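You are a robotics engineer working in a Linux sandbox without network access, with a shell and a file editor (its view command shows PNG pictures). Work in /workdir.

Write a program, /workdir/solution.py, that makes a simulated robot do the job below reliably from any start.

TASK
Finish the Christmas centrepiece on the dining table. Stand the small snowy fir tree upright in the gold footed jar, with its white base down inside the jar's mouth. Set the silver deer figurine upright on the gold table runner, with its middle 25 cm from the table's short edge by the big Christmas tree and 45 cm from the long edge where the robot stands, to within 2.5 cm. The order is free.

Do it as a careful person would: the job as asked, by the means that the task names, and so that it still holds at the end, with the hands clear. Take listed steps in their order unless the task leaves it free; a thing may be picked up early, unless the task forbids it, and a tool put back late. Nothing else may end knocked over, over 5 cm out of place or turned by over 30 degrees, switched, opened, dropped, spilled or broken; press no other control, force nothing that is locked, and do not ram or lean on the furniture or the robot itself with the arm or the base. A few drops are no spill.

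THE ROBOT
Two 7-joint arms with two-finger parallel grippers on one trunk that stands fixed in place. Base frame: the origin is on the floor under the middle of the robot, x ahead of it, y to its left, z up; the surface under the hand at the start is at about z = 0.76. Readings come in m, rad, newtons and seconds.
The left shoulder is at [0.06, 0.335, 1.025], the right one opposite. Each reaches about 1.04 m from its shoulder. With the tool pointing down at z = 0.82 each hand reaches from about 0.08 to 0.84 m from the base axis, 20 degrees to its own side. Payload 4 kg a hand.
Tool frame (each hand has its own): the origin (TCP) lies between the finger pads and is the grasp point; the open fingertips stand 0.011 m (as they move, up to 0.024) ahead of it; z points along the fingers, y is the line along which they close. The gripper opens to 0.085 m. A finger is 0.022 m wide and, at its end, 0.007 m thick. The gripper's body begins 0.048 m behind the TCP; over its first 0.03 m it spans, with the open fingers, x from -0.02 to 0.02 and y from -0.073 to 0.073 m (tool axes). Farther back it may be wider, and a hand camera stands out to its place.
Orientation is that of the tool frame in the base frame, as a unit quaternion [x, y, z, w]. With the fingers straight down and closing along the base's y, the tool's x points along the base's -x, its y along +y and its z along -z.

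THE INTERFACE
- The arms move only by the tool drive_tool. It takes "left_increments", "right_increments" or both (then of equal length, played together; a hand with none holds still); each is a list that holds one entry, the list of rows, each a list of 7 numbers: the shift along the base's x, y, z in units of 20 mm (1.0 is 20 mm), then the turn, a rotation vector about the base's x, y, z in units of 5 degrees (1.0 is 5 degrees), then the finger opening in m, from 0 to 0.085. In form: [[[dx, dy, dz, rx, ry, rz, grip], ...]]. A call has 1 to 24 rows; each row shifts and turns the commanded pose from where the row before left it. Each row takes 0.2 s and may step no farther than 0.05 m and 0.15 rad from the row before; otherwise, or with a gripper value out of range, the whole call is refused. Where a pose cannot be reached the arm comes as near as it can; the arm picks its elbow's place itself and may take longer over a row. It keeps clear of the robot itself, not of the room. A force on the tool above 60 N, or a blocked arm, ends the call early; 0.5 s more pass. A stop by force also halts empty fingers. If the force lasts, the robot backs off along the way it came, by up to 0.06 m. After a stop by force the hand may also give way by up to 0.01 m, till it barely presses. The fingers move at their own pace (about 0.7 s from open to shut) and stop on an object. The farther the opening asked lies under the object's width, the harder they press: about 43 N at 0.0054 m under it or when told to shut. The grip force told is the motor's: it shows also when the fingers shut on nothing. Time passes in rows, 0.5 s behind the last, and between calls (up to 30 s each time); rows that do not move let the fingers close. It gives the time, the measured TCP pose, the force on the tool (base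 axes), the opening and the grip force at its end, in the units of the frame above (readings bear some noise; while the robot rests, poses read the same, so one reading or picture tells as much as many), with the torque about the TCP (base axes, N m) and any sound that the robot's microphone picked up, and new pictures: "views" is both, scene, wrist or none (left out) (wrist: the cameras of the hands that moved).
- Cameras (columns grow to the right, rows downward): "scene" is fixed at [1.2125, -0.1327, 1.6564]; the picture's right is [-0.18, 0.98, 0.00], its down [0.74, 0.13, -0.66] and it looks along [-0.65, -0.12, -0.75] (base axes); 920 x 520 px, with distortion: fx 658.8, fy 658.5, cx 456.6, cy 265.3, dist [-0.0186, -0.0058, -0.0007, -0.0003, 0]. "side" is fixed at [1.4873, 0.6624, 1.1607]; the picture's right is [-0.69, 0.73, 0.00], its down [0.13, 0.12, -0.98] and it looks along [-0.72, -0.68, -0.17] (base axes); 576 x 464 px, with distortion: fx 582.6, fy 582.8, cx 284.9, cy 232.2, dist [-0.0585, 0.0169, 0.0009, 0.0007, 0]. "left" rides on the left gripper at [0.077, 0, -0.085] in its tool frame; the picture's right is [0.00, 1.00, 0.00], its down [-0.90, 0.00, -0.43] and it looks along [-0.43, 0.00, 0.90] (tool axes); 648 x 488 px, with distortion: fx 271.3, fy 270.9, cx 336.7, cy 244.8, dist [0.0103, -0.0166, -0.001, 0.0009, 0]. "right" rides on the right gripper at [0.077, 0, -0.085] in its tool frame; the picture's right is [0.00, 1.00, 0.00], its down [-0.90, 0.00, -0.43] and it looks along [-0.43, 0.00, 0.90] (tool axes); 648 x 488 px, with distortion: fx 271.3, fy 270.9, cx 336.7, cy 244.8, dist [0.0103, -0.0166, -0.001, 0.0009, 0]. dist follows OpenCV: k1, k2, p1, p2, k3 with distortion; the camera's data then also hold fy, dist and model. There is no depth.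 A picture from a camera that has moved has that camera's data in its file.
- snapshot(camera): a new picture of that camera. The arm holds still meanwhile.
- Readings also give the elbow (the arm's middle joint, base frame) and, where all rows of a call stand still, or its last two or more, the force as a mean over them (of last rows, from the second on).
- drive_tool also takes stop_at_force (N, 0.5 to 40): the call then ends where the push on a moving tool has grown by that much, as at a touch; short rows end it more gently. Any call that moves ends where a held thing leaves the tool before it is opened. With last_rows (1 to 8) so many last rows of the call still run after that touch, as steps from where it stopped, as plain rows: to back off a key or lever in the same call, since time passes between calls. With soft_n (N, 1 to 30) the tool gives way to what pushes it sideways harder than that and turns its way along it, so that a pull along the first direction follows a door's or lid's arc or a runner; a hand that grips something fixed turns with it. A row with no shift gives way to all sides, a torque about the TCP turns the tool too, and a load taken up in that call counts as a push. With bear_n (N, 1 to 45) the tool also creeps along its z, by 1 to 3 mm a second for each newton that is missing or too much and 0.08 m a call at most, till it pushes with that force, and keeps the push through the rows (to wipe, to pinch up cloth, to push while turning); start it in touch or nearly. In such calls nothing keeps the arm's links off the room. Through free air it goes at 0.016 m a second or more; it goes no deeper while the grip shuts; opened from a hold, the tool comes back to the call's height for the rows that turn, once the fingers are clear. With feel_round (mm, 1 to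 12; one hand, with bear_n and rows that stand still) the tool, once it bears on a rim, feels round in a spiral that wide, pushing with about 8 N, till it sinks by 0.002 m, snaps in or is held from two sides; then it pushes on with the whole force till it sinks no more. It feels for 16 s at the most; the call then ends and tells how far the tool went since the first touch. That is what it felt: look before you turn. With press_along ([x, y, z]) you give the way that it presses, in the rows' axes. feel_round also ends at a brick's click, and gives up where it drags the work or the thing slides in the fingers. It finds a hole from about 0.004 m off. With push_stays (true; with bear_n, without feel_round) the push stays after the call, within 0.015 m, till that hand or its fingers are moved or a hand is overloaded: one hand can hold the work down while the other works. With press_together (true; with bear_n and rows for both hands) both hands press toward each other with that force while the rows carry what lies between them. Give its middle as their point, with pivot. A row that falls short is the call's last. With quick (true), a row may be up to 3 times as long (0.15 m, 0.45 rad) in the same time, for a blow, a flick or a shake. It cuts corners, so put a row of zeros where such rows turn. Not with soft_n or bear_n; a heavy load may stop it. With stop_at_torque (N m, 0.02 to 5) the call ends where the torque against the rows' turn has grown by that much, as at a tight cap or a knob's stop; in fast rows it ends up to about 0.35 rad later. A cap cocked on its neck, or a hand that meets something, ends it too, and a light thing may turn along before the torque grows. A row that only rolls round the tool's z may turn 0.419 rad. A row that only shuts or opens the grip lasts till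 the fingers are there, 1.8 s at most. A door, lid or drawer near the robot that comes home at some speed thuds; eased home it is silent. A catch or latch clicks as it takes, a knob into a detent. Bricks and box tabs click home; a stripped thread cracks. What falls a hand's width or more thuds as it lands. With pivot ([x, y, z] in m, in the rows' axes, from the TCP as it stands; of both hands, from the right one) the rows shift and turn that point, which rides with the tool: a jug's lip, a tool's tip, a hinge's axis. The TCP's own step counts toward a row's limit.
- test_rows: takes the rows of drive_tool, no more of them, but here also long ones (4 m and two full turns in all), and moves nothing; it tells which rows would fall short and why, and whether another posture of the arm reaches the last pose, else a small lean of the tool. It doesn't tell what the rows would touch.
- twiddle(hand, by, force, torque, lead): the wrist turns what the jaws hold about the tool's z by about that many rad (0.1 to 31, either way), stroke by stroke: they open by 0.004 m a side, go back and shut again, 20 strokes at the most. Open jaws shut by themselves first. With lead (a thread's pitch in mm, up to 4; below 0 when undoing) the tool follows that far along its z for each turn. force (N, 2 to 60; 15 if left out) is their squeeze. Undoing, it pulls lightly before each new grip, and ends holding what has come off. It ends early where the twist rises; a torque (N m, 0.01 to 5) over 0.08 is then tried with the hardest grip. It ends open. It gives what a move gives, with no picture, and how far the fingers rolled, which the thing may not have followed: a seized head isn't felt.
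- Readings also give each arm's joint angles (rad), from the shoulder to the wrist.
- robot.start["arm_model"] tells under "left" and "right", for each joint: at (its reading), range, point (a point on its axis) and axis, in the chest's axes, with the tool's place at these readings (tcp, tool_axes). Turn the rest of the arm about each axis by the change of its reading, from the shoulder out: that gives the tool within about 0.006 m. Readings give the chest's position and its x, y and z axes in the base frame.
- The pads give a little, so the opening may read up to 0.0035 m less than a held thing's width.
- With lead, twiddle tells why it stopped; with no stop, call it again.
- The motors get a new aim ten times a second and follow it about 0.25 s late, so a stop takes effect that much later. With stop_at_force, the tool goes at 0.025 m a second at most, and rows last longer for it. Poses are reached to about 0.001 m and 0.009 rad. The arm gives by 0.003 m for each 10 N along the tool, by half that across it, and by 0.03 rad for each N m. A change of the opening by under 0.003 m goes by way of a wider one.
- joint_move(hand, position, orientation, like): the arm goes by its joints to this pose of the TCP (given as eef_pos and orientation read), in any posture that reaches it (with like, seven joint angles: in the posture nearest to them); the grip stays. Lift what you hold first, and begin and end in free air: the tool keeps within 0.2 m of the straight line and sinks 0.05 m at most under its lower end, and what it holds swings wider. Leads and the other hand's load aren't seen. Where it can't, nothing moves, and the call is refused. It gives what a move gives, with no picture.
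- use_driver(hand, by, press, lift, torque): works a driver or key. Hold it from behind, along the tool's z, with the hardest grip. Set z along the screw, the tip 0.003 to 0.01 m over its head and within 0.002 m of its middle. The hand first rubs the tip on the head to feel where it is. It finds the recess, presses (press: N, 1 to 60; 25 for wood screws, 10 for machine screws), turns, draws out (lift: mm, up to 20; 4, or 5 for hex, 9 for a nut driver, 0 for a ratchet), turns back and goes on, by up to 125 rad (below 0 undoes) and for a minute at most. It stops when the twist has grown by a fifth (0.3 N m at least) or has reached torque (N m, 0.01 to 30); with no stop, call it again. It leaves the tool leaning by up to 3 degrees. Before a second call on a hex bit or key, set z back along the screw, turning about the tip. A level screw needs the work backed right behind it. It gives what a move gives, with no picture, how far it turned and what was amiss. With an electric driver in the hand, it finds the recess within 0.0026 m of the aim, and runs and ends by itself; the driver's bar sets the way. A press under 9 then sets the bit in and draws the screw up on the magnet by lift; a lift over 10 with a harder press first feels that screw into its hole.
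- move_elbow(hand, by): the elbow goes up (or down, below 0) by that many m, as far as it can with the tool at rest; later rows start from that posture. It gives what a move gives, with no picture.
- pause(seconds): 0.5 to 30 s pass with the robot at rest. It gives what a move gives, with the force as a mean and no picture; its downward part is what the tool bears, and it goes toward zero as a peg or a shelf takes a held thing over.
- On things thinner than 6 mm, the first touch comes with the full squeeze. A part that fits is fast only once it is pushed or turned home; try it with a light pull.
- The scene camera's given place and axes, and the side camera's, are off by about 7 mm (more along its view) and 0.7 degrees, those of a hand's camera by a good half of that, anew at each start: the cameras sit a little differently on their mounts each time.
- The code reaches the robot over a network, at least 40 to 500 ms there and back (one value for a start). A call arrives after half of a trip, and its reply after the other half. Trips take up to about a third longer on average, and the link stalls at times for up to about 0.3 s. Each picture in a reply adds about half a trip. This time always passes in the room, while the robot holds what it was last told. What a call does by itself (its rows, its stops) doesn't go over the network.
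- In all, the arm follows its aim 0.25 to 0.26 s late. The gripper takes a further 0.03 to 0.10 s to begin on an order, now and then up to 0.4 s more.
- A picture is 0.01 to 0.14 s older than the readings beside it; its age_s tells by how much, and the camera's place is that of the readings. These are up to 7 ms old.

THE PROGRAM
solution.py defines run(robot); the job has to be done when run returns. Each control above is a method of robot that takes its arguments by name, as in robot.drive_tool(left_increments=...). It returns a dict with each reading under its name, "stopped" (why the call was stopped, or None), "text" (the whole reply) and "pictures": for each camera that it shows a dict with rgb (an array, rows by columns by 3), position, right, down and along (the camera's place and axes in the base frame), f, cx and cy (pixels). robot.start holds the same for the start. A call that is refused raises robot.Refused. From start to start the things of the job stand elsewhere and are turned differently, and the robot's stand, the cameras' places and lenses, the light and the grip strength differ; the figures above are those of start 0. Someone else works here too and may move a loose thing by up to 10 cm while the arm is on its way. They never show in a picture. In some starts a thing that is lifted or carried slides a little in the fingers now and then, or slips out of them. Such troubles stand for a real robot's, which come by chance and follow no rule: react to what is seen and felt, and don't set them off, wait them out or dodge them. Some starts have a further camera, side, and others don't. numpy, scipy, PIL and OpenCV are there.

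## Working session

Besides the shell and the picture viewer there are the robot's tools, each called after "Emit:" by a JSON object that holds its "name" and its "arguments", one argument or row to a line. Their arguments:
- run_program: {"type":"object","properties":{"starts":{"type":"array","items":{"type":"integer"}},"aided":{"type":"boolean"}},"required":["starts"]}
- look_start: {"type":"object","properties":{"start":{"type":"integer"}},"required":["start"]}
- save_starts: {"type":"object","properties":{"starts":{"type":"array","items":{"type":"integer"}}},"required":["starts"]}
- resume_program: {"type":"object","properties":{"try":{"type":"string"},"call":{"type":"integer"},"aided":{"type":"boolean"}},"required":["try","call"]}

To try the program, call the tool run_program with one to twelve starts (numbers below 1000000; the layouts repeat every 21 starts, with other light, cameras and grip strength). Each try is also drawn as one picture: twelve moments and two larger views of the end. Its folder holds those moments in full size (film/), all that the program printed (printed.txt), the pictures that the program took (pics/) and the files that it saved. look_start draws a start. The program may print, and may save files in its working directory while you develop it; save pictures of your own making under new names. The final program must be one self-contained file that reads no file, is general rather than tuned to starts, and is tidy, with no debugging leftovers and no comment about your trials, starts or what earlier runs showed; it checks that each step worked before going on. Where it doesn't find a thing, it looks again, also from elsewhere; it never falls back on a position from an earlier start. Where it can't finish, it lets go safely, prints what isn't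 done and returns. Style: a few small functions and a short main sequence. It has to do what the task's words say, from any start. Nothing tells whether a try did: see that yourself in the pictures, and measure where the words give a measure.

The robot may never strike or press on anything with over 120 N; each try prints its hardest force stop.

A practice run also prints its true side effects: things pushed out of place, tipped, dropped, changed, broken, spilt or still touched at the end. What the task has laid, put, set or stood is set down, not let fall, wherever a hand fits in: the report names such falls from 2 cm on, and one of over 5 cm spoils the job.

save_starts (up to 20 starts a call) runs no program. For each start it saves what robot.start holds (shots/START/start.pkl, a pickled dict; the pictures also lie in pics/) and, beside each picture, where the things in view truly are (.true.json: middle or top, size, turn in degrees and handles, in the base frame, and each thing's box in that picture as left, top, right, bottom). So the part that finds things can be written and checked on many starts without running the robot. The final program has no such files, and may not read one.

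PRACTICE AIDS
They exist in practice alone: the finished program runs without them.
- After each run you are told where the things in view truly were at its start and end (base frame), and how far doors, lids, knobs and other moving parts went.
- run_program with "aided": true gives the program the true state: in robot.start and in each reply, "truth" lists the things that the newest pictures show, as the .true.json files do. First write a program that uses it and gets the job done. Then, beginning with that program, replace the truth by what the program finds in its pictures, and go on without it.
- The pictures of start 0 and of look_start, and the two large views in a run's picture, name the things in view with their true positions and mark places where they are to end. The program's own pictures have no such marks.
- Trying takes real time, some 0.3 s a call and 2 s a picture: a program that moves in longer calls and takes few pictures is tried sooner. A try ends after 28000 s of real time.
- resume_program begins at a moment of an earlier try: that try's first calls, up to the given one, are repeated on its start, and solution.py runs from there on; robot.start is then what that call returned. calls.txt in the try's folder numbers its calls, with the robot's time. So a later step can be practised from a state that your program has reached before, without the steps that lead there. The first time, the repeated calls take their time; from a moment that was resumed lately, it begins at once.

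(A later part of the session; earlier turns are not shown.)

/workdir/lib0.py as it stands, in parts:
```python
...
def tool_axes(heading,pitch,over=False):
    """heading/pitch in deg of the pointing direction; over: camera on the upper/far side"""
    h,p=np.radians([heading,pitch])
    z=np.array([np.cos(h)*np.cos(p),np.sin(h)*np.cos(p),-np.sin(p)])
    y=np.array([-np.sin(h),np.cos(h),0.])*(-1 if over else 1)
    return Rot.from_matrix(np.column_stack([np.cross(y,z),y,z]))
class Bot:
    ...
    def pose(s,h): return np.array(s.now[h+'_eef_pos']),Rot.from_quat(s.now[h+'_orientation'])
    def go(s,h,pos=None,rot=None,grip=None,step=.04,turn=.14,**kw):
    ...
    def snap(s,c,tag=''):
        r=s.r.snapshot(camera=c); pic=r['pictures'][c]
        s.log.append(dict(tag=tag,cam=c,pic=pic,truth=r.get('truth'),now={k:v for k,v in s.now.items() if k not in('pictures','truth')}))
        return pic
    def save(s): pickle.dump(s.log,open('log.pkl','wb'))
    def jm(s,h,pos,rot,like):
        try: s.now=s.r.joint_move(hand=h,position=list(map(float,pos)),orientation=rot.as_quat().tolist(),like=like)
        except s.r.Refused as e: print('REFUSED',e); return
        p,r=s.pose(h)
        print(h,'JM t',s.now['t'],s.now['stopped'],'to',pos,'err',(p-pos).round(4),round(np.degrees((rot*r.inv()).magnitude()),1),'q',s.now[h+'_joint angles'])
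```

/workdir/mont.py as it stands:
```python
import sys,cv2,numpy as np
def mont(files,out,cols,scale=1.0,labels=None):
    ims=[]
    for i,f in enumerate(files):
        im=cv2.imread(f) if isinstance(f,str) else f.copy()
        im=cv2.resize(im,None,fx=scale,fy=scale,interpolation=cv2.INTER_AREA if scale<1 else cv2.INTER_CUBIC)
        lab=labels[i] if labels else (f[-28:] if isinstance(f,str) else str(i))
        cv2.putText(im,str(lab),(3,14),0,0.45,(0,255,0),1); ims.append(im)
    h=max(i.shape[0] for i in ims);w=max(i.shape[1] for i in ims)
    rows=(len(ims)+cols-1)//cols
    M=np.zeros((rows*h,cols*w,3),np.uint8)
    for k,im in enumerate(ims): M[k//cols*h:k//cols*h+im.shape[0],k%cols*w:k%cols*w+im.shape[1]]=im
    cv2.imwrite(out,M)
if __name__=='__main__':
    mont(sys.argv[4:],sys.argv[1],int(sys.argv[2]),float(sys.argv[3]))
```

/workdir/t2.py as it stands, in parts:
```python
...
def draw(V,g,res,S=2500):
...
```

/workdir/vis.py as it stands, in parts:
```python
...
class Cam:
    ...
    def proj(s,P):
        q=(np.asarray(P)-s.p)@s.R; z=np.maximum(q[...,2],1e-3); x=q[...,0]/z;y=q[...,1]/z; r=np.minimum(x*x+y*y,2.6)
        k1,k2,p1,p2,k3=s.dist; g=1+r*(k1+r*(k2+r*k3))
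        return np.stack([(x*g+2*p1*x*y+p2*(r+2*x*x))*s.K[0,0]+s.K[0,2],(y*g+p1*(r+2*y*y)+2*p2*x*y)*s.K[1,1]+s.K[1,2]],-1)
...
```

View /workdir/v/a.png

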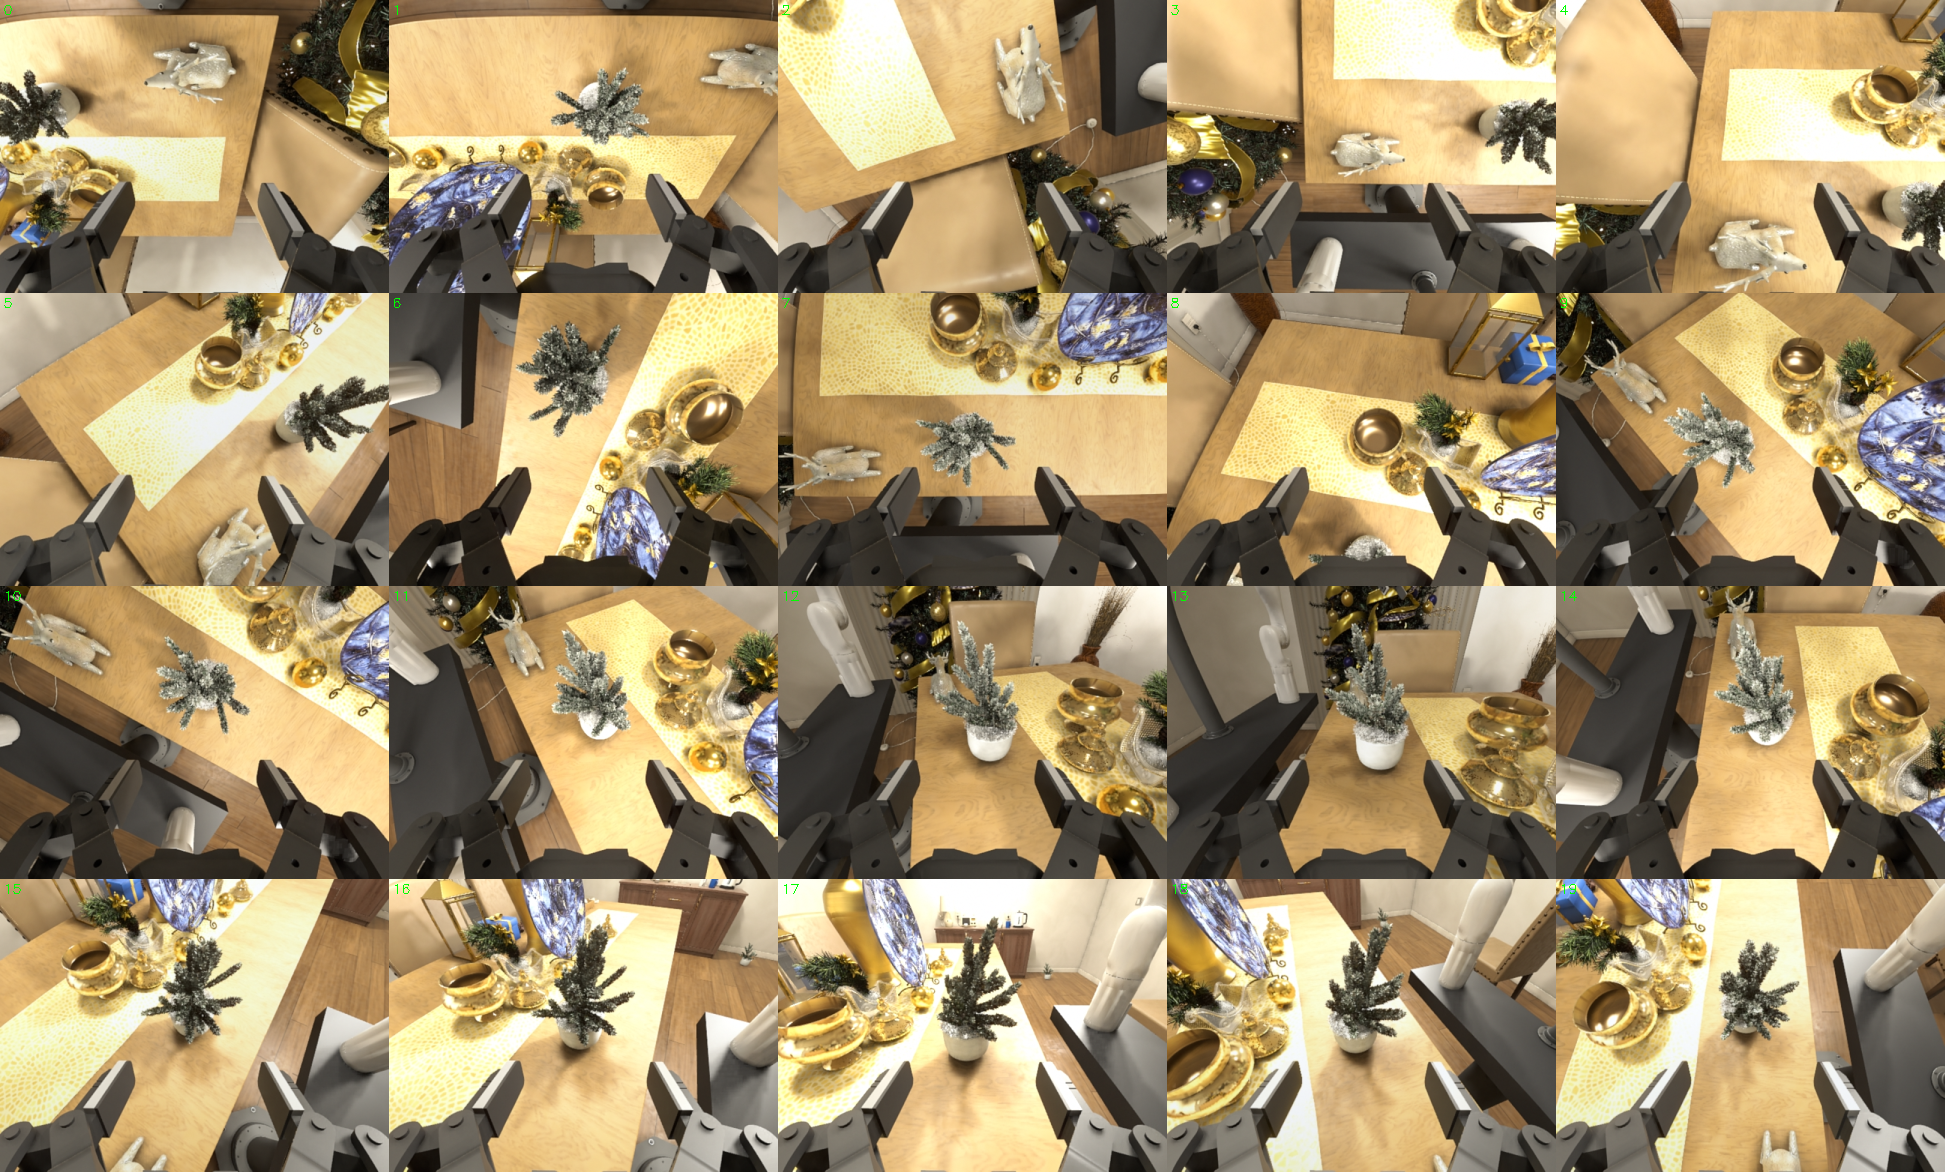

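```bash
cd /workdir; cat > t6.py <<'E'
from vis import *
from mont import mont
from t2 import draw
cams=pickle.load(open('treecams.pkl','rb'))
res=.002;g=[np.arange(-.12,.12,res),np.arange(-.12,.12,res),np.arange(0,.31,res)]
P=np.stack(np.meshgrid(*g,indexing='ij'),-1).astype(np.float32)+np.float32([0,0,.76])
n=np.zeros(P.shape[:3]);m=n+0
for c in cams:
    f=cv2.GaussianBlur(c.rgb,(0,0),.7).astype(float)
    bg=np.log((f[...,0]+25)/(f[...,2]+25))>.3; wh=f.min(2)>200
    uv=c.proj(P).round().astype(int); ok=(uv[...,0]>=0)&(uv[...,0]<648)&(uv[...,1]>=0)&(uv[...,1]<488)
    i=uv[...,1].clip(0,487),uv[...,0].clip(0,647)
    n+=ok&(bg[i]|(wh[i]&(P[...,2]>.9)));m+=ok
pickle.dump(((n/m).astype(np.float32),g),open('treeV.pkl','wb'))
V=n/m<.07
ims=draw(V,g,res)
sl=[]
for z0,z1 in((.245,.3),(.215,.245),(.185,.215)):
    W=V&(g[2]>z0)&(g[2]<z1); sl.append(draw(W,g,res)[2])
mont(ims+sl,'v/a.png',3,labels=['yz','xz','xy','24.5+','21.5-24.5','18.5-21.5'])
E
python3 t6.py
```

```text
(no output)
```

View /workdir/v/a.png

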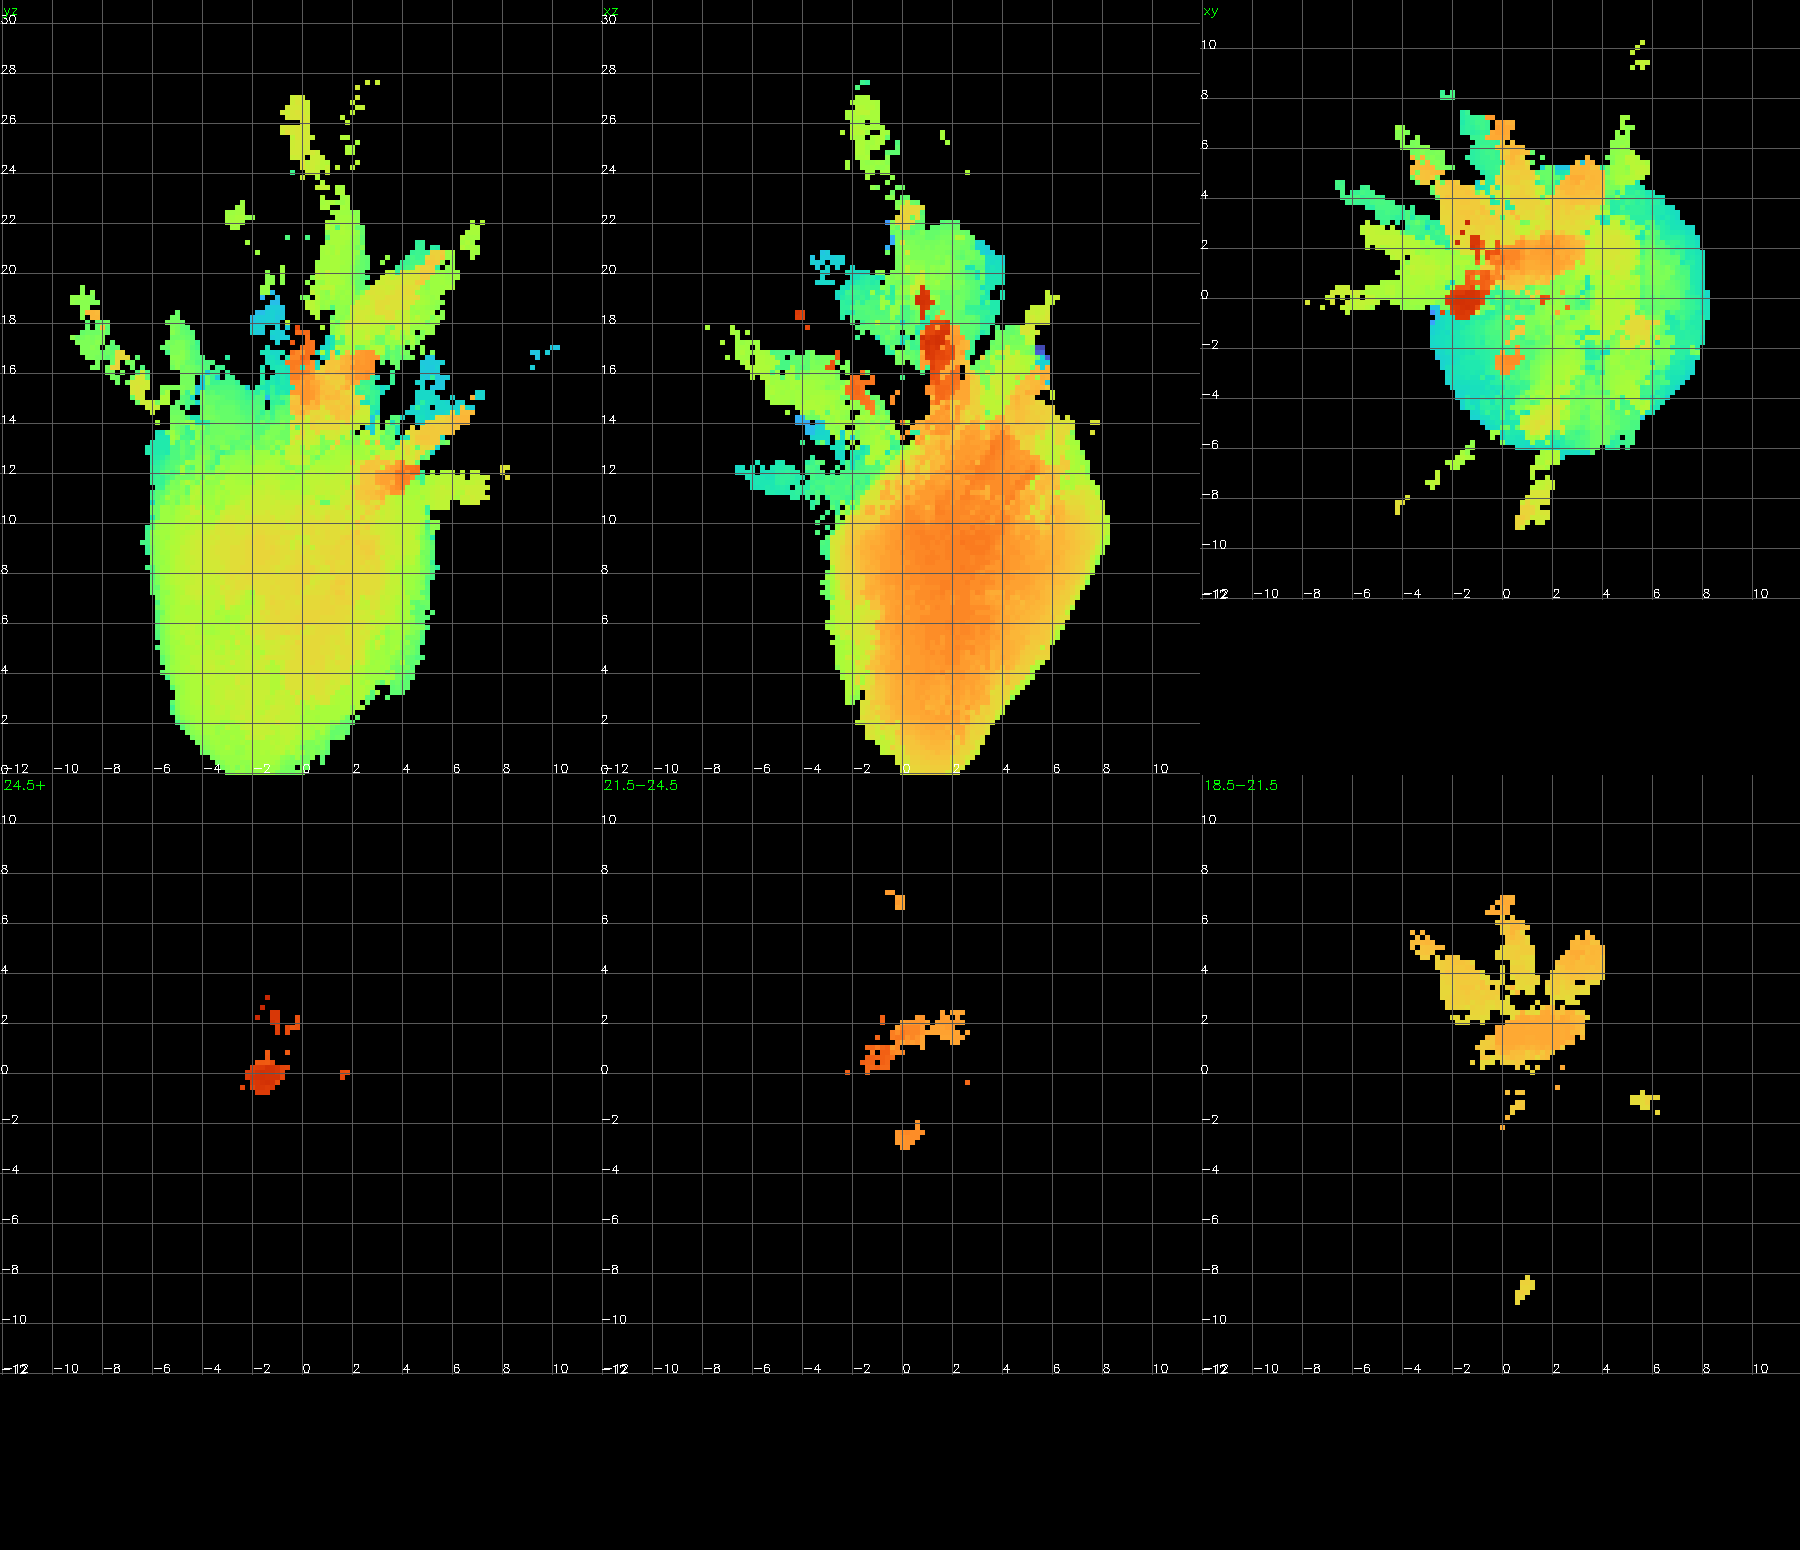

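```bash
cd /workdir; sed -i 's/+25))>.3;/+25))>.36;/; s/V=n\/m<.07/V=n\/m<.13/' t6.py; sed -i "s/mont(ims+sl,'v\/a.png',3,/mont(ims+sl,'v\/a.png',3,.85,/" t6.py; python3 t6.py
```

```text
(no output)
```

View /workdir/v/a.png

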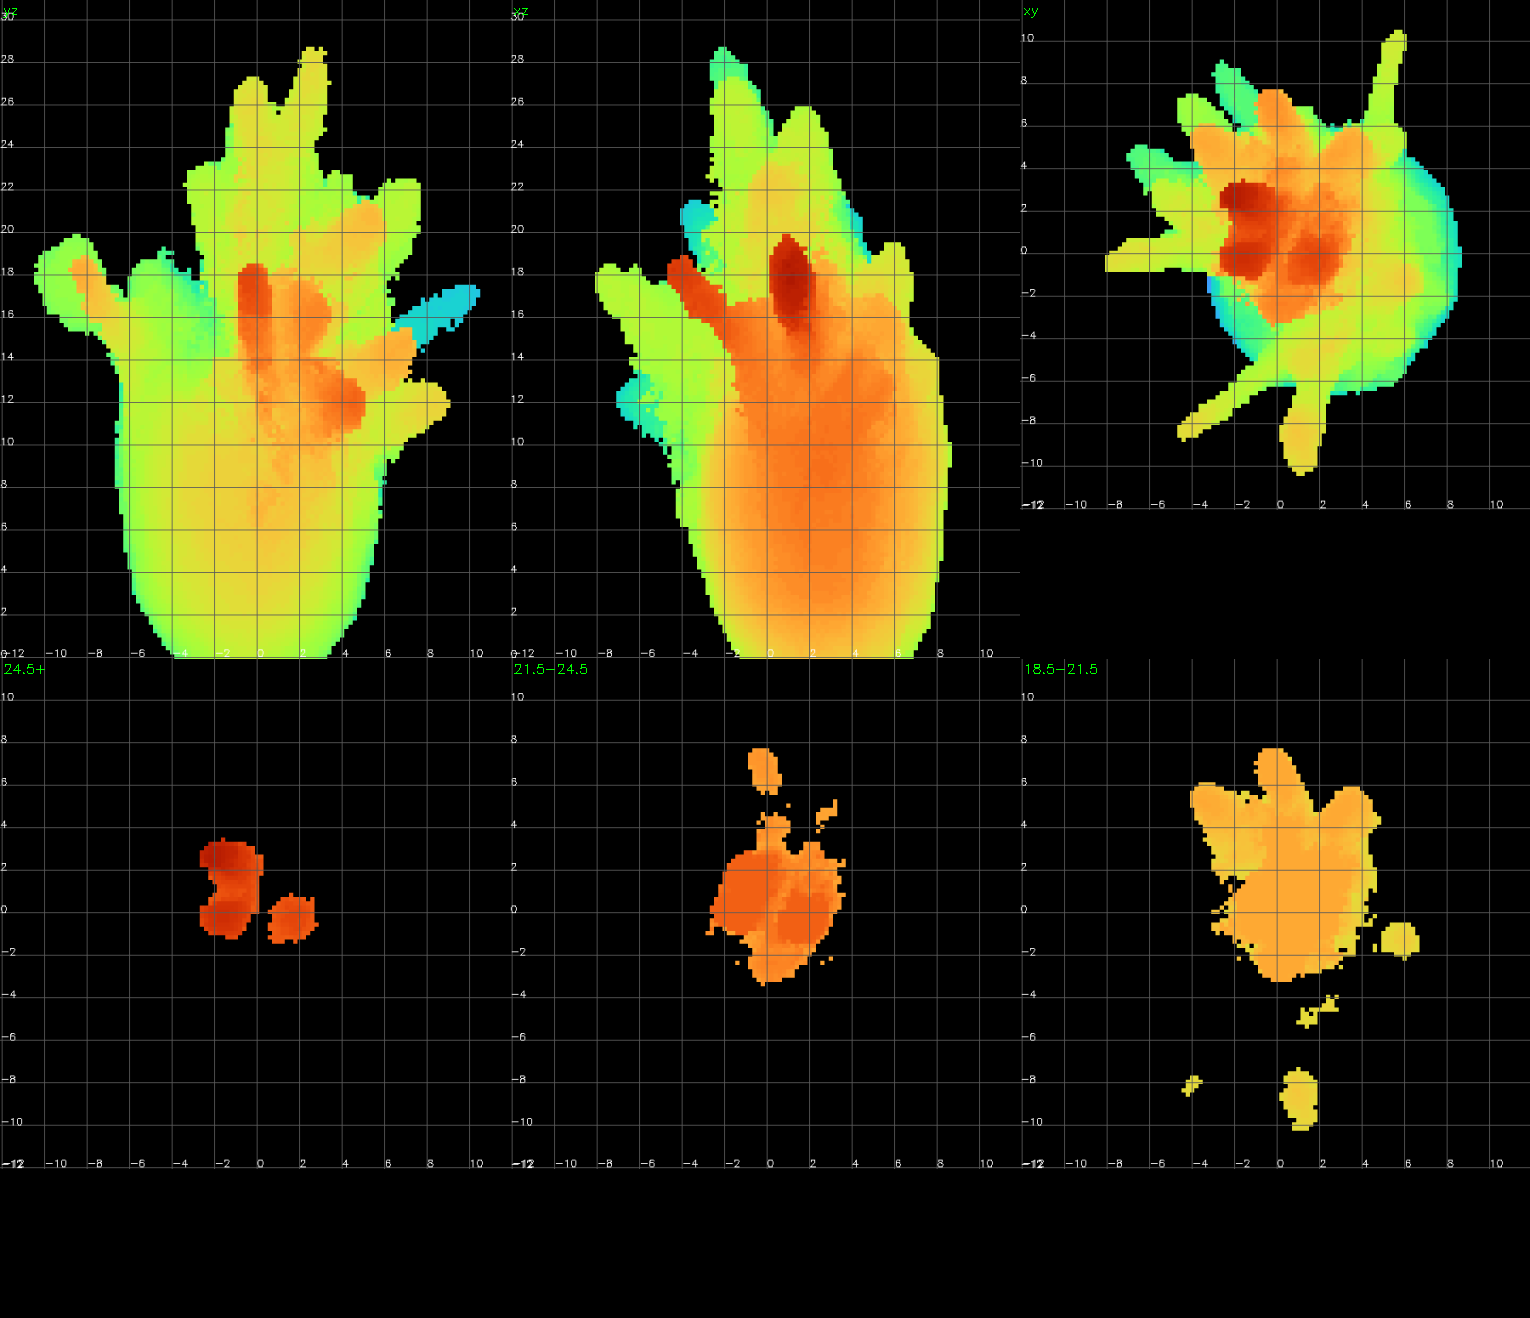

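```bash
cd /workdir; cat >> lib0.py <<'E'
_f=open('out.txt','w')
import builtins
def print(*a): builtins.print(*a,file=_f,flush=True)
E
cat > p1.py <<'E'
def run(robot):
    b=Bot(robot)
    T={t['name']:t for t in robot.start['truth']}
    t=T['small snowy fir tree']
    Z={1:.245,76:.265,-176:.225}[round(t['yaw'])]
    off={.245:[-.004,.008],.265:[-.015,.012],.225:[.003,.006]}[Z]
    def tr(tag):
        b.snap('left',tag); return [t for t in b.log[-1]['truth'] if t['name'].startswith('small')][0]
    for h in('left','right'):
        p,r=b.pose(h); b.go(h,[p[0],p[1],1.16])
    b.jm('left',[.55,.12,1.08],tool_axes(-90,30,1),[0.14,0.58,0.41,1.82,-1.34,1.61,2.42])
    b.jm('right',[.45,-.3,1.17],tool_axes(40,50,1),[-0.75,0.02,-0.17,1.74,-0.71,1.35,1.6])
    for k in range(13):
        t=tr('rest')
        if t['tilt']>3: print('fell',t); break
        g=np.array([*t['centre'][:2],.76])+Rot.from_euler('z',t['yaw'],degrees=True).apply([*off,Z])
        R=tool_axes(60,48,1)
        b.go('right',g-R.apply([0,0,.1]),R); t2=tr('pre')
        if t2['centre']!=t['centre']: print('moved',t,t2); continue
        b.go('right',g,step=.01,stop_at_force=4); t1=tr('open')
        for o in(.07,.06,.05,.04,.03,.02,0): b.go('right',grip=o)
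        b.go('right',g+[0,0,.03],step=.01); b.now=robot.pause(seconds=1); t2=tr('held'); b.snap('right','held')
        print('## Z',Z,'rel',(60-t['yaw'])%360,'open',t1['tilt'],(np.array(t1['centre'])-t['centre']).round(3),'held tilt',t2['tilt'],'dyaw',(t2['yaw']-t['yaw']+180)%360-180,Rot.from_euler('z',-60,degrees=True).apply(np.array(t2['centre'])-t['centre']-[0,0,.03]).round(3),'gap',b.now['right_finger_gap'],b.now['right_grip_force'])
        Q=Rot.from_euler('z',-30-((t2['yaw']-t['yaw']+180)%360-180),degrees=True)
        b.go('right',[.52,-.2,g[2]+.03],Q*R,step=.02)
        b.go('right',[.52,-.2,g[2]-.005],step=.005,stop_at_force=3)
        for o in(.03,.04,.05,.06,.07,.085): b.go('right',grip=o)
        b.go('right',b.pose('right')[0]-(Q*R).apply([0,0,.11]),step=.02)
    b.save()
E
cat lib0.py p1.py > solution.py
```

```text
(no output)
```

Emit:
{"name": "run_program", "arguments": {
  "starts": [4,9,15],
  "aided": true
}}

```text
start 4: the program ran to its end; ended at 215 s after 180 calls; force stops 0; side effects: none; picture: runs/007_start4/film.png
truly, at the start (base frame, m): small snowy fir tree middle [0.464, -0.173, 0.905], turned 1.0 degrees; jar top [0.79, -0.148, 0.803], turned -90.0 degrees; deer figurine middle [0.408, 0.204, 0.844], turned -90.0 degrees; table runner middle [0.796, -0.613, 0.761], its own corners [[0.623, 0.305, 0.761], [0.622, -1.527, 0.761], [0.967, -1.529, 0.761], [0.967, 0.302, 0.761]], 100% lying open; jar lid middle [0.72, -0.257, 0.816], turned -50.0 degrees; footed jar middle [0.79, -0.148, 0.829], turned -90.0 degrees; glitter bauble middle [0.446, 0.513, 1.035], turned -11.0 degrees; pine sprig middle [0.831, -0.303, 0.913], turned -115.0 degrees; hammered ball ornament middle [0.666, -0.397, 0.798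], turned -120.0 degrees; tuft of snow batting middle [0.816, -0.332, 0.823]; toy sleigh middle [0.807, -0.349, 0.831], turned -115.0 degrees
truly, at the end (base frame, m): small snowy fir tree middle [0.656, -0.335, 0.867], turned 102.0 degrees; jar top [0.79, -0.148, 0.803], turned -90.0 degrees; deer figurine middle [0.408, 0.204, 0.844], turned -90.0 degrees; table runner middle [0.796, -0.613, 0.761], its own corners [[0.623, 0.305, 0.761], [0.622, -1.527, 0.761], [0.967, -1.529, 0.761], [0.967, 0.302, 0.761]], 100% lying open; hammered ball ornament middle [0.663, -0.412, 0.8], turned -123.0 degrees; jar lid middle [0.72, -0.257, 0.816], turned -50.0 degrees; pine sprig middle [0.831, -0.303, 0.913], turned -115.0 degrees; glitter bauble middle [0.446, 0.513, 1.035], turned -11.0 degrees; marbled platter middle [0.754, -0.559, 0.986], turned -87.0 degrees; footed jar middle [0.79, -0.148, 0.829], turned -90.0 degrees

start 9: the program ran to its end; ended at 76 s after 55 calls; force stops 0; side effects: gold ball was pushed out of place; picture: runs/007_start9/film.png
truly, at the start (base frame, m): small snowy fir tree middle [0.478, -0.232, 0.905], turned -176.0 degrees; deer figurine middle [0.392, 0.143, 0.844], turned -90.0 degrees; table runner middle [0.796, -0.663, 0.761], its own corners [[0.623, 0.255, 0.761], [0.622, -1.577, 0.761], [0.967, -1.579, 0.761], [0.967, 0.252, 0.761]], 100% lying open; glitter bauble middle [0.446, 0.463, 1.035], turned -11.0 degrees; bauble middle [0.344, 0.561, 0.912], turned -28.0 degrees
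truly, at the end (base frame, m): small snowy fir tree middle [0.633, -0.368, 0.828], turned 94.0 degrees; deer figurine middle [0.392, 0.143, 0.844], turned -90.0 degrees; table runner middle [0.796, -0.663, 0.761], its own corners [[0.623, 0.255, 0.761], [0.622, -1.577, 0.761], [0.967, -1.579, 0.761], [0.967, 0.252, 0.761]], 100% lying open; glitter bauble middle [0.446, 0.463, 1.035], turned -11.0 degrees; jar lid middle [0.72, -0.307, 0.816], turned -50.0 degrees; pine sprig middle [0.831, -0.353, 0.913], turned -115.0 degrees; footed jar middle [0.79, -0.198, 0.829], turned -90.0 degrees; hammered ball ornament middle [0.684, -0.473, 0.801], turned -159.0 degrees

start 15: the program ran to its end; ended at 15 s after 8 calls; force stops 0; side effects: none; picture: runs/007_start15/film.png
truly, at the start (base frame, m): small snowy fir tree middle [0.471, -0.126, 0.905], turned 76.0 degrees; jar top [0.79, -0.098, 0.803], turned -90.0 degrees; deer figurine middle [0.377, 0.283, 0.844], turned -90.0 degrees; table runner middle [0.796, -0.563, 0.761], its own corners [[0.623, 0.355, 0.761], [0.622, -1.477, 0.761], [0.967, -1.479, 0.761], [0.967, 0.352, 0.761]], 100% lying open; glitter bauble middle [0.446, 0.563, 1.035], turned -11.0 degrees; bauble middle [0.344, 0.661, 0.912], turned -28.0 degrees; jar lid middle [0.72, -0.207, 0.816], turned -50.0 degrees; hammered ball ornament middle [0.666, -0.347, 0.798], turned -120.0 degrees; pine sprig middle [0.831, -0.253, 0.913], turned -115.0 degrees
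truly, at the end (base frame, m): small snowy fir tree middle [0.431, -0.247, 0.873], turned 79.0 degrees; jar top [0.79, -0.098, 0.803], turned -90.0 degrees; deer figurine middle [0.377, 0.283, 0.844], turned -90.0 degrees; table runner middle [0.796, -0.563, 0.761], its own corners [[0.623, 0.355, 0.761], [0.622, -1.477, 0.761], [0.967, -1.479, 0.761], [0.967, 0.352, 0.761]], 100% lying open; hammered ball ornament middle [0.666, -0.347, 0.798], turned -120.0 degrees; footed jar middle [0.79, -0.098, 0.829], turned -90.0 degrees; jar lid middle [0.72, -0.207, 0.816], turned -50.0 degrees; pine sprig middle [0.831, -0.253, 0.913], turned -115.0 degrees
```

```bash
cd /workdir; grep -h '##\|fell\|moved\|REF\|leave\|left the' runs/007*/out.txt
```

```text
moved {'name': 'small snowy fir tree', 'centre': [0.471, -0.126, 0.905], 'size': [0.172, 0.217, 0.29], 'yaw': 76.0, 'tilt': 0, 'foot_top_z': [0.76, 1.05]} {'name': 'small snowy fir tree', 'centre': [0.449, -0.206, 0.896], 'size': [0.172, 0.217, 0.29], 'yaw': 76.0, 'tilt': 18, 'foot_top_z': [0.729, 1.064]}
fell {'name': 'small snowy fir tree', 'centre': [0.442, -0.222, 0.889], 'size': [0.172, 0.217, 0.29], 'yaw': 77.0, 'tilt': 26, 'foot_top_z': [0.716, 1.062]}
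## Z 0.245 rel 59.0 open 0 [0. 0. 0.] held tilt 2 dyaw -15.0 [0.011 0.013 0.   ] gap 0.0463 20.5
## Z 0.245 rel 88.0 open 0 [0. 0. 0.] held tilt 2 dyaw 1.0 [0.002 0.009 0.   ] gap 0.0475 20.4
STOP stopped in row 1 (right hand): the held thing left the tool; the commanded pose is now the measured one
## Z 0.245 rel 117.0 open 0 [0. 0. 0.] held tilt 8 dyaw -26.0 [0.013 0.014 0.006] gap 0.0297 19.0
## Z 0.245 rel 157.0 open 0 [0. 0. 0.] held tilt 9 dyaw -1.0 [0.016 0.008 0.002] gap 0.0351 20.2
STOP stopped in row 1 (right hand): the held thing left the tool; the commanded pose is now the measured one
## Z 0.245 rel 187.0 open 0 [0. 0. 0.] held tilt 2 dyaw 25.0 [ 0.006 -0.002 -0.001] gap 0.0355 21.2
## Z 0.245 rel 217.0 open 0 [0. 0. 0.] held tilt 3 dyaw 55.0 [ 0.014 -0.002  0.   ] gap 0.015 21.8
## Z 0.245 rel 252.0 open 0 [0. 0. 0.] held tilt 18 dyaw -12.0 [-0.001 -0.041 -0.009] gap 0.0452 22.2
fell {'name': 'small snowy fir tree', 'centre': [0.656, -0.335, 0.867], 'size': [0.172, 0.217, 0.29], 'yaw': 102.0, 'tilt': 45, 'foot_top_z': [0.676, 1.058]}
## Z 0.225 rel 236.0 open 0 [0. 0. 0.] held tilt 4 dyaw -3.0 [ 0.001 -0.006  0.001] gap 0.0523 21.5
## Z 0.225 rel 267.0 open 1 [0.    0.003 0.   ] held tilt 12 dyaw 1.0 [ 0.005 -0.019  0.006] gap 0.0392 25.9
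fell {'name': 'small snowy fir tree', 'centre': [0.616, -0.364, 0.84], 'size': [0.172, 0.217, 0.29], 'yaw': 131.0, 'tilt': 61, 'foot_top_z': [0.686, 0.993]}
```

```bash
cd /workdir; cut -c1-200 runs/007_start15/out.txt; cat runs/007_start15/calls.txt; tail -22 runs/007_start9/out.txt | sed 's/ q .*//'; python3 mont.py v/a.png 4 .7 runs/007_start15/pics/0*_left.png $(ls runs/007_start4/pics/0*_left.png | tail -n +5 | awk 'NR%4==1') $(ls runs/007_start4/pics/0*_right.png | tail -3|head -1)
```

```text
left t 1.2 to [0.463 0.286 1.16 ] err [0.0011 0.0024 0.0019] 0.3 F [-0.1, 0.0, -0.2] T [-0.02, 0.02, -0.02] gap 0.0852 0.2 q [2.381, -0.627, 1.45, 1.262, 0.661, 1.885, 2.421]
right t 2.1 to [ 0.44  -0.133  1.16 ] err [ 0.001  -0.0005 -0.0017] 0.2 F [0.1, -0.2, -0.4] T [-0.04, 0.02, 0.0] gap 0.085 0.1 q [0.105, 0.33, -0.574, 1.152, 0.178, 1.707, 2.512]
left JM t 8.5 None to [0.55, 0.12, 1.08] err [0.0004 0.0006 0.0001] 0.2 q [0.136, 0.562, 0.41, 1.532, -1.201, 1.593, 2.142]
right JM t 12.7 None to [0.45, -0.3, 1.17] err [-0.0001 -0.0004  0.    ] 0.2 q [-0.761, -0.129, -0.307, 1.805, -0.714, 1.227, 1.316]
right t 14.3 to [ 0.422 -0.196  1.099] err [-0.0017  0.0005  0.0007] 0.1 F [0.2, -0.3, -0.2] T [0.01, 0.02, 0.05] gap 0.085 0.1 q [-0.607, -0.072, -0.396, 2.011, -0.833, 1.098, 1.616]
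moved {'name': 'small snowy fir tree', 'centre': [0.471, -0.126, 0.905], 'size': [0.172, 0.217, 0.29], 'yaw': 76.0, 'tilt': 0, 'foot_top_z': [0.76, 1.05]} {'name': 'small snowy fir tree', 'centre': [0
fell {'name': 'small snowy fir tree', 'centre': [0.442, -0.222, 0.889], 'size': [0.172, 0.217, 0.29], 'yaw': 77.0, 'tilt': 26, 'foot_top_z': [0.716, 1.062]}
1 1.2 s drive_tool
2 2.1 s drive_tool
3 8.5 s joint_move
4 12.7 s joint_move
5 12.8 s snapshot
6 14.3 s drive_tool
7 14.4 s snapshot
8 14.5 s snapshot
right t 45.0 to [ 0.497 -0.278  1.059] err [ 0.0009 -0.0004  0.0007] 0.2 F [0.0, -0.4, 0.0] T [0.04, 0.01, 0.07] gap 0.0853 0.0
right t 50.2 to [ 0.531 -0.22   0.985] err [0.0007 0.0011 0.0001] 0.2 F [0.8, -0.4, 0.8] T [0.03, -0.01, 0.02] gap 0.0853 0.0
right t 51.7 to [ 0.531 -0.219  0.985] err [ 0.0004 -0.0006 -0.0002] 0.1 F [-0.3, -0.3, -0.3] T [-0.01, -0.01, -0.02] gap 0.0705 0.1
right t 52.8 to [ 0.532 -0.22   0.985] err [ 0.0001 -0.0001  0.0001] 0.0 F [0.6, 1.1, 0.1] T [-0.03, 0.02, 0.0] gap 0.0604 0.0
right t 54.0 to [ 0.532 -0.22   0.985] err [ 0.      0.     -0.0001] 0.0 F [-0.2, 0.8, -0.8] T [-0.01, -0.02, 0.03] gap 0.05 0.1
right t 55.3 to [ 0.532 -0.22   0.985] err [-0.0002  0.0002  0.0005] 0.5 F [-0.3, 0.7, 2.9] T [0.26, 0.31, 0.04] gap 0.0434 9.1
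right t 56.2 to [ 0.532 -0.219  0.985] err [ 0.0001 -0.0008  0.0005] 0.2 F [-1.6, 1.2, 3.0] T [0.25, 0.16, 0.02] gap 0.0424 24.6
right t 57.1 to [ 0.532 -0.22   0.986] err [-0.0002  0.0001  0.    ] 0.1 F [0.3, -0.2, 3.8] T [0.24, 0.18, -0.02] gap 0.0424 24.4
right t 58.2 to [ 0.532 -0.22   0.986] err [0. 0. 0.] 0.1 F [-0.3, 0.7, 2.9] T [0.21, 0.16, -0.01] gap 0.0424 24.5
right t 59.5 to [ 0.531 -0.22   1.015] err [ 0.0008  0.0006 -0.0009] 0.8 F [-0.3, -0.3, -1.3] T [0.03, 0.09, -0.01] gap 0.0392 25.7
## Z 0.225 rel 267.0 open 1 [0.    0.003 0.   ] held tilt 12 dyaw 1.0 [ 0.005 -0.019  0.006] gap 0.0392 25.9
right t 63.7 to [ 0.52  -0.2    1.015] err [-0.0003 -0.0008  0.0013] 0.3 F [-0.2, 1.0, 0.1] T [-0.05, 0.05, 0.0] gap 0.0388 25.2
STOP stopped in row 8 (right hand): the force on the tool changed by as much as was asked; the commanded pose now lies on the row's line, as far along as the tool got
right t 66.1 to [ 0.52 -0.2   0.98] err [ 0.0001 -0.0001  0.0057] 0.0 F [-0.5, -0.1, -0.7] T [0.02, 0.02, 0.0] gap 0.0388 24.8
right t 67.1 to [ 0.52  -0.2    0.986] err [0. 0. 0.] 0.0 F [0.3, -0.2, 0.7] T [0.02, 0.01, -0.02] gap 0.0388 24.6
right t 68.5 to [ 0.52  -0.2    0.986] err [-0.0001 -0.0002 -0.0002] 0.3 F [-0.2, -0.3, -0.4] T [0.0, 0.0, -0.03] gap 0.0403 0.2
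right t 69.7 to [ 0.52  -0.2    0.986] err [0. 0. 0.] 0.0 F [-0.2, -0.6, -0.1] T [-0.01, 0.01, -0.01] gap 0.0506 0.1
right t 70.8 to [ 0.52  -0.2    0.986] err [0.     0.     0.0001] 0.0 F [-0.2, 0.2, 0.4] T [0.01, 0.03, 0.01] gap 0.0605 0.0
right t 72.0 to [ 0.52  -0.2    0.986] err [0. 0. 0.] 0.0 F [-0.6, -0.1, -0.3] T [0.0, 0.02, -0.03] gap 0.0705 0.0
right t 73.2 to [ 0.52  -0.2    0.986] err [ 0.      0.     -0.0001] 0.0 F [0.8, -0.1, 0.6] T [-0.01, 0.01, 0.01] gap 0.0851 0.1
right t 75.1 to [ 0.456 -0.236  1.067] err [-0.0005  0.0008  0.0014] 0.2 F [-0.1, -0.1, 0.3] T [-0.01, 0.0, -0.01] gap 0.0851 0.0
fell {'name': 'small snowy fir tree', 'centre': [0.616, -0.364, 0.84], 'size': [0.172, 0.217, 0.29], 'yaw': 131.0, 'tilt': 61, 'foot_top_z': [0.686, 0.993]}
```

View /workdir/v/a.png

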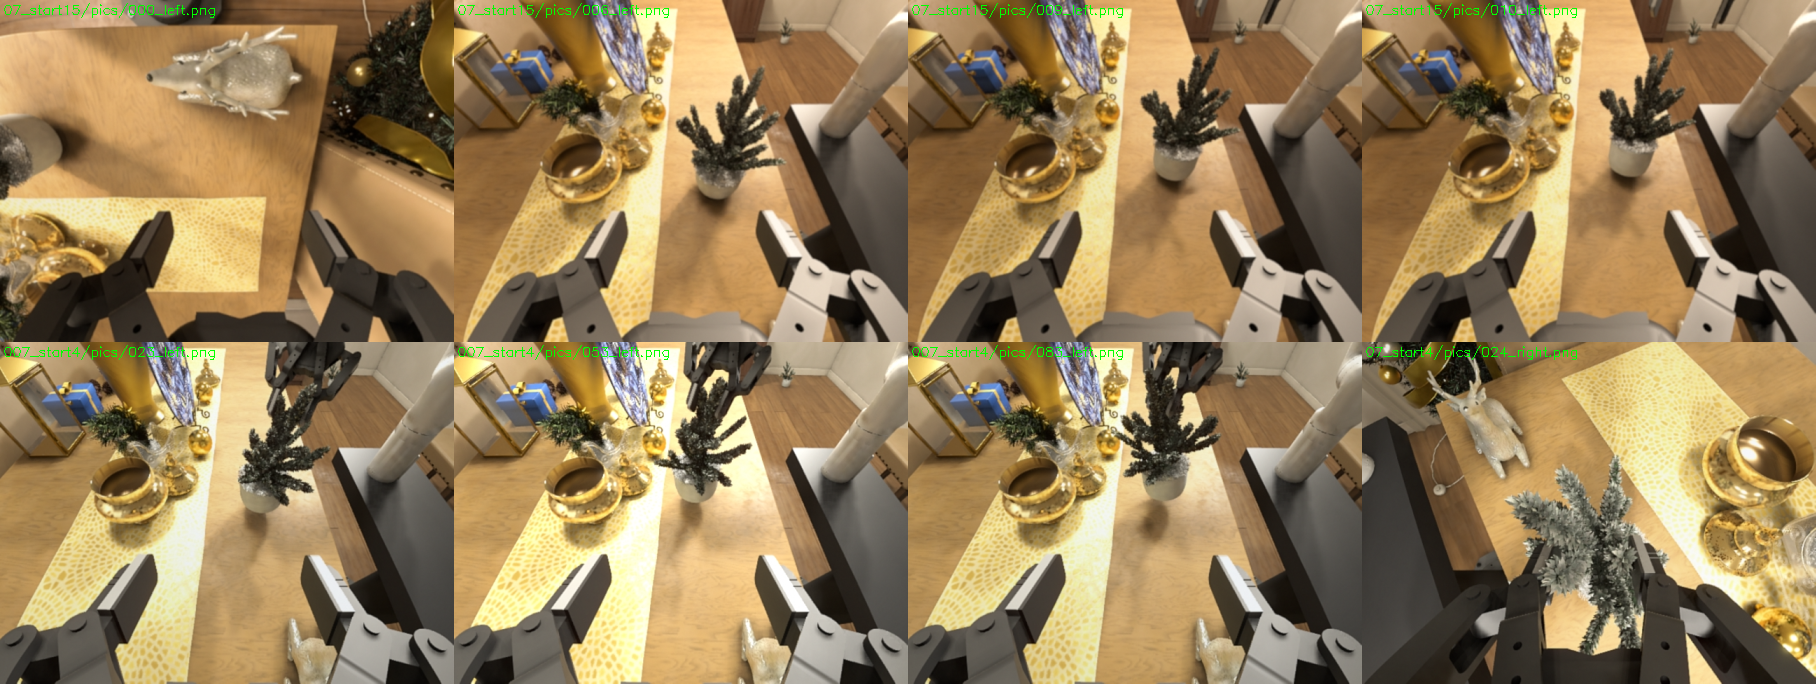

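```bash
cd /workdir; cat > p2.py <<'E'
def run(robot):
    b=Bot(robot)
    def tr(tag):
        b.snap('side',tag); t=[t for t in b.log[-1]['truth'] if t['name'].startswith('small')][0]; print('##',t['centre'],t['yaw'],t['tilt']); return t
    for h in('left','right'):
        p,r=b.pose(h); b.go(h,[p[0],p[1],1.16])
    b.jm('left',[.55,.12,1.08],tool_axes(-90,30,1),[0.14,0.58,0.41,1.82,-1.34,1.61,2.42])
    b.jm('right',[.45,-.3,1.17],tool_axes(40,50,1),[-0.75,0.02,-0.17,1.74,-0.71,1.35,1.6])
    tr('')
    b.go('right',[.422,-.196,1.125],tool_axes(60,48,1))
    for i in range(3): tr('')
    b.now=robot.pause(seconds=3); tr('')
    b.go('right',[.422,-.196,1.099],tool_axes(60,48,1))
    for i in range(3): tr('')
    b.now=robot.pause(seconds=3); tr('')
    b.snap('right');b.snap('left')
    b.save()
E
cat lib0.py p2.py > solution.py
```

```text
(no output)
```

Emit:
{"name": "run_program", "arguments": {
  "starts": [15],
  "aided": true
}}

```text
start 15: the program ran to its end; ended at 25 s after 19 calls; force stops 0; side effects: none; picture: runs/008_start15/film.png
truly, at the start (base frame, m): small snowy fir tree middle [0.471, -0.126, 0.905], turned 76.0 degrees; jar top [0.79, -0.098, 0.803], turned -90.0 degrees; deer figurine middle [0.377, 0.283, 0.844], turned -90.0 degrees; table runner middle [0.796, -0.563, 0.761], its own corners [[0.623, 0.355, 0.761], [0.622, -1.477, 0.761], [0.967, -1.479, 0.761], [0.967, 0.352, 0.761]], 100% lying open; glitter bauble middle [0.446, 0.563, 1.035], turned -11.0 degrees; bauble middle [0.344, 0.661, 0.912], turned -28.0 degrees; jar lid middle [0.72, -0.207, 0.816], turned -50.0 degrees; hammered ball ornament middle [0.666, -0.347, 0.798], turned -120.0 degrees; pine sprig middle [0.831, -0.253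, 0.913], turned -115.0 degrees
truly, at the end (base frame, m): small snowy fir tree middle [0.471, -0.126, 0.905], turned 76.0 degrees; jar top [0.79, -0.098, 0.803], turned -90.0 degrees; deer figurine middle [0.377, 0.283, 0.844], turned -90.0 degrees; table runner middle [0.796, -0.563, 0.761], its own corners [[0.623, 0.355, 0.761], [0.622, -1.477, 0.761], [0.967, -1.479, 0.761], [0.967, 0.352, 0.761]], 100% lying open; hammered ball ornament middle [0.666, -0.347, 0.798], turned -120.0 degrees; footed jar middle [0.79, -0.098, 0.829], turned -90.0 degrees; jar lid middle [0.72, -0.207, 0.816], turned -50.0 degrees; pine sprig middle [0.831, -0.253, 0.913], turned -115.0 degrees
```

```bash
cd /workdir; cut -c1-100 runs/008*/out.txt; ls runs/007_start15/film; python3 mont.py v/a.png 3 .6 $(ls runs/007_start15/film/* | tail -6)
```

```text
left t 1.2 to [0.463 0.286 1.16 ] err [0.0011 0.0024 0.0019] 0.3 F [-0.1, 0.0, -0.2] T [-0.02, 0.02,
right t 2.1 to [ 0.44  -0.133  1.16 ] err [ 0.001  -0.0005 -0.0017] 0.2 F [0.1, -0.2, -0.4] T [-0.04
left JM t 8.5 None to [0.55, 0.12, 1.08] err [0.0004 0.0006 0.0001] 0.2 q [0.136, 0.562, 0.41, 1.532
right JM t 12.7 None to [0.45, -0.3, 1.17] err [ 0.0004 -0.0006  0.0001] 0.3 q [-0.757, -0.126, -0.3
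## [0.471, -0.126, 0.905] 76.0 0
right t 14.8 to [ 0.422 -0.196  1.125] err [-0.0006  0.0007  0.0024] 0.6 F [0.7, -0.6, 0.5] T [0.01,
## [0.471, -0.126, 0.905] 76.0 0
## [0.471, -0.126, 0.905] 76.0 0
## [0.471, -0.126, 0.905] 76.0 0
## [0.471, -0.126, 0.905] 76.0 0
right t 19.9 to [ 0.422 -0.196  1.099] err [ 0.0009 -0.0008 -0.0016] 0.4 F [-0.2, -0.2, 0.4] T [0.01
## [0.471, -0.126, 0.905] 76.0 0
## [0.471, -0.126, 0.905] 76.0 0
## [0.471, -0.126, 0.905] 76.0 0
## [0.471, -0.126, 0.905] 76.0 0
00_0s.png
01_0s.png
02_9s.png
03_9s.png
04_9s.png
05_9s.png
06_14s.png
07_14s.png
08_14s.png
09_14s.png
10_15s.png
11_15s.png
```

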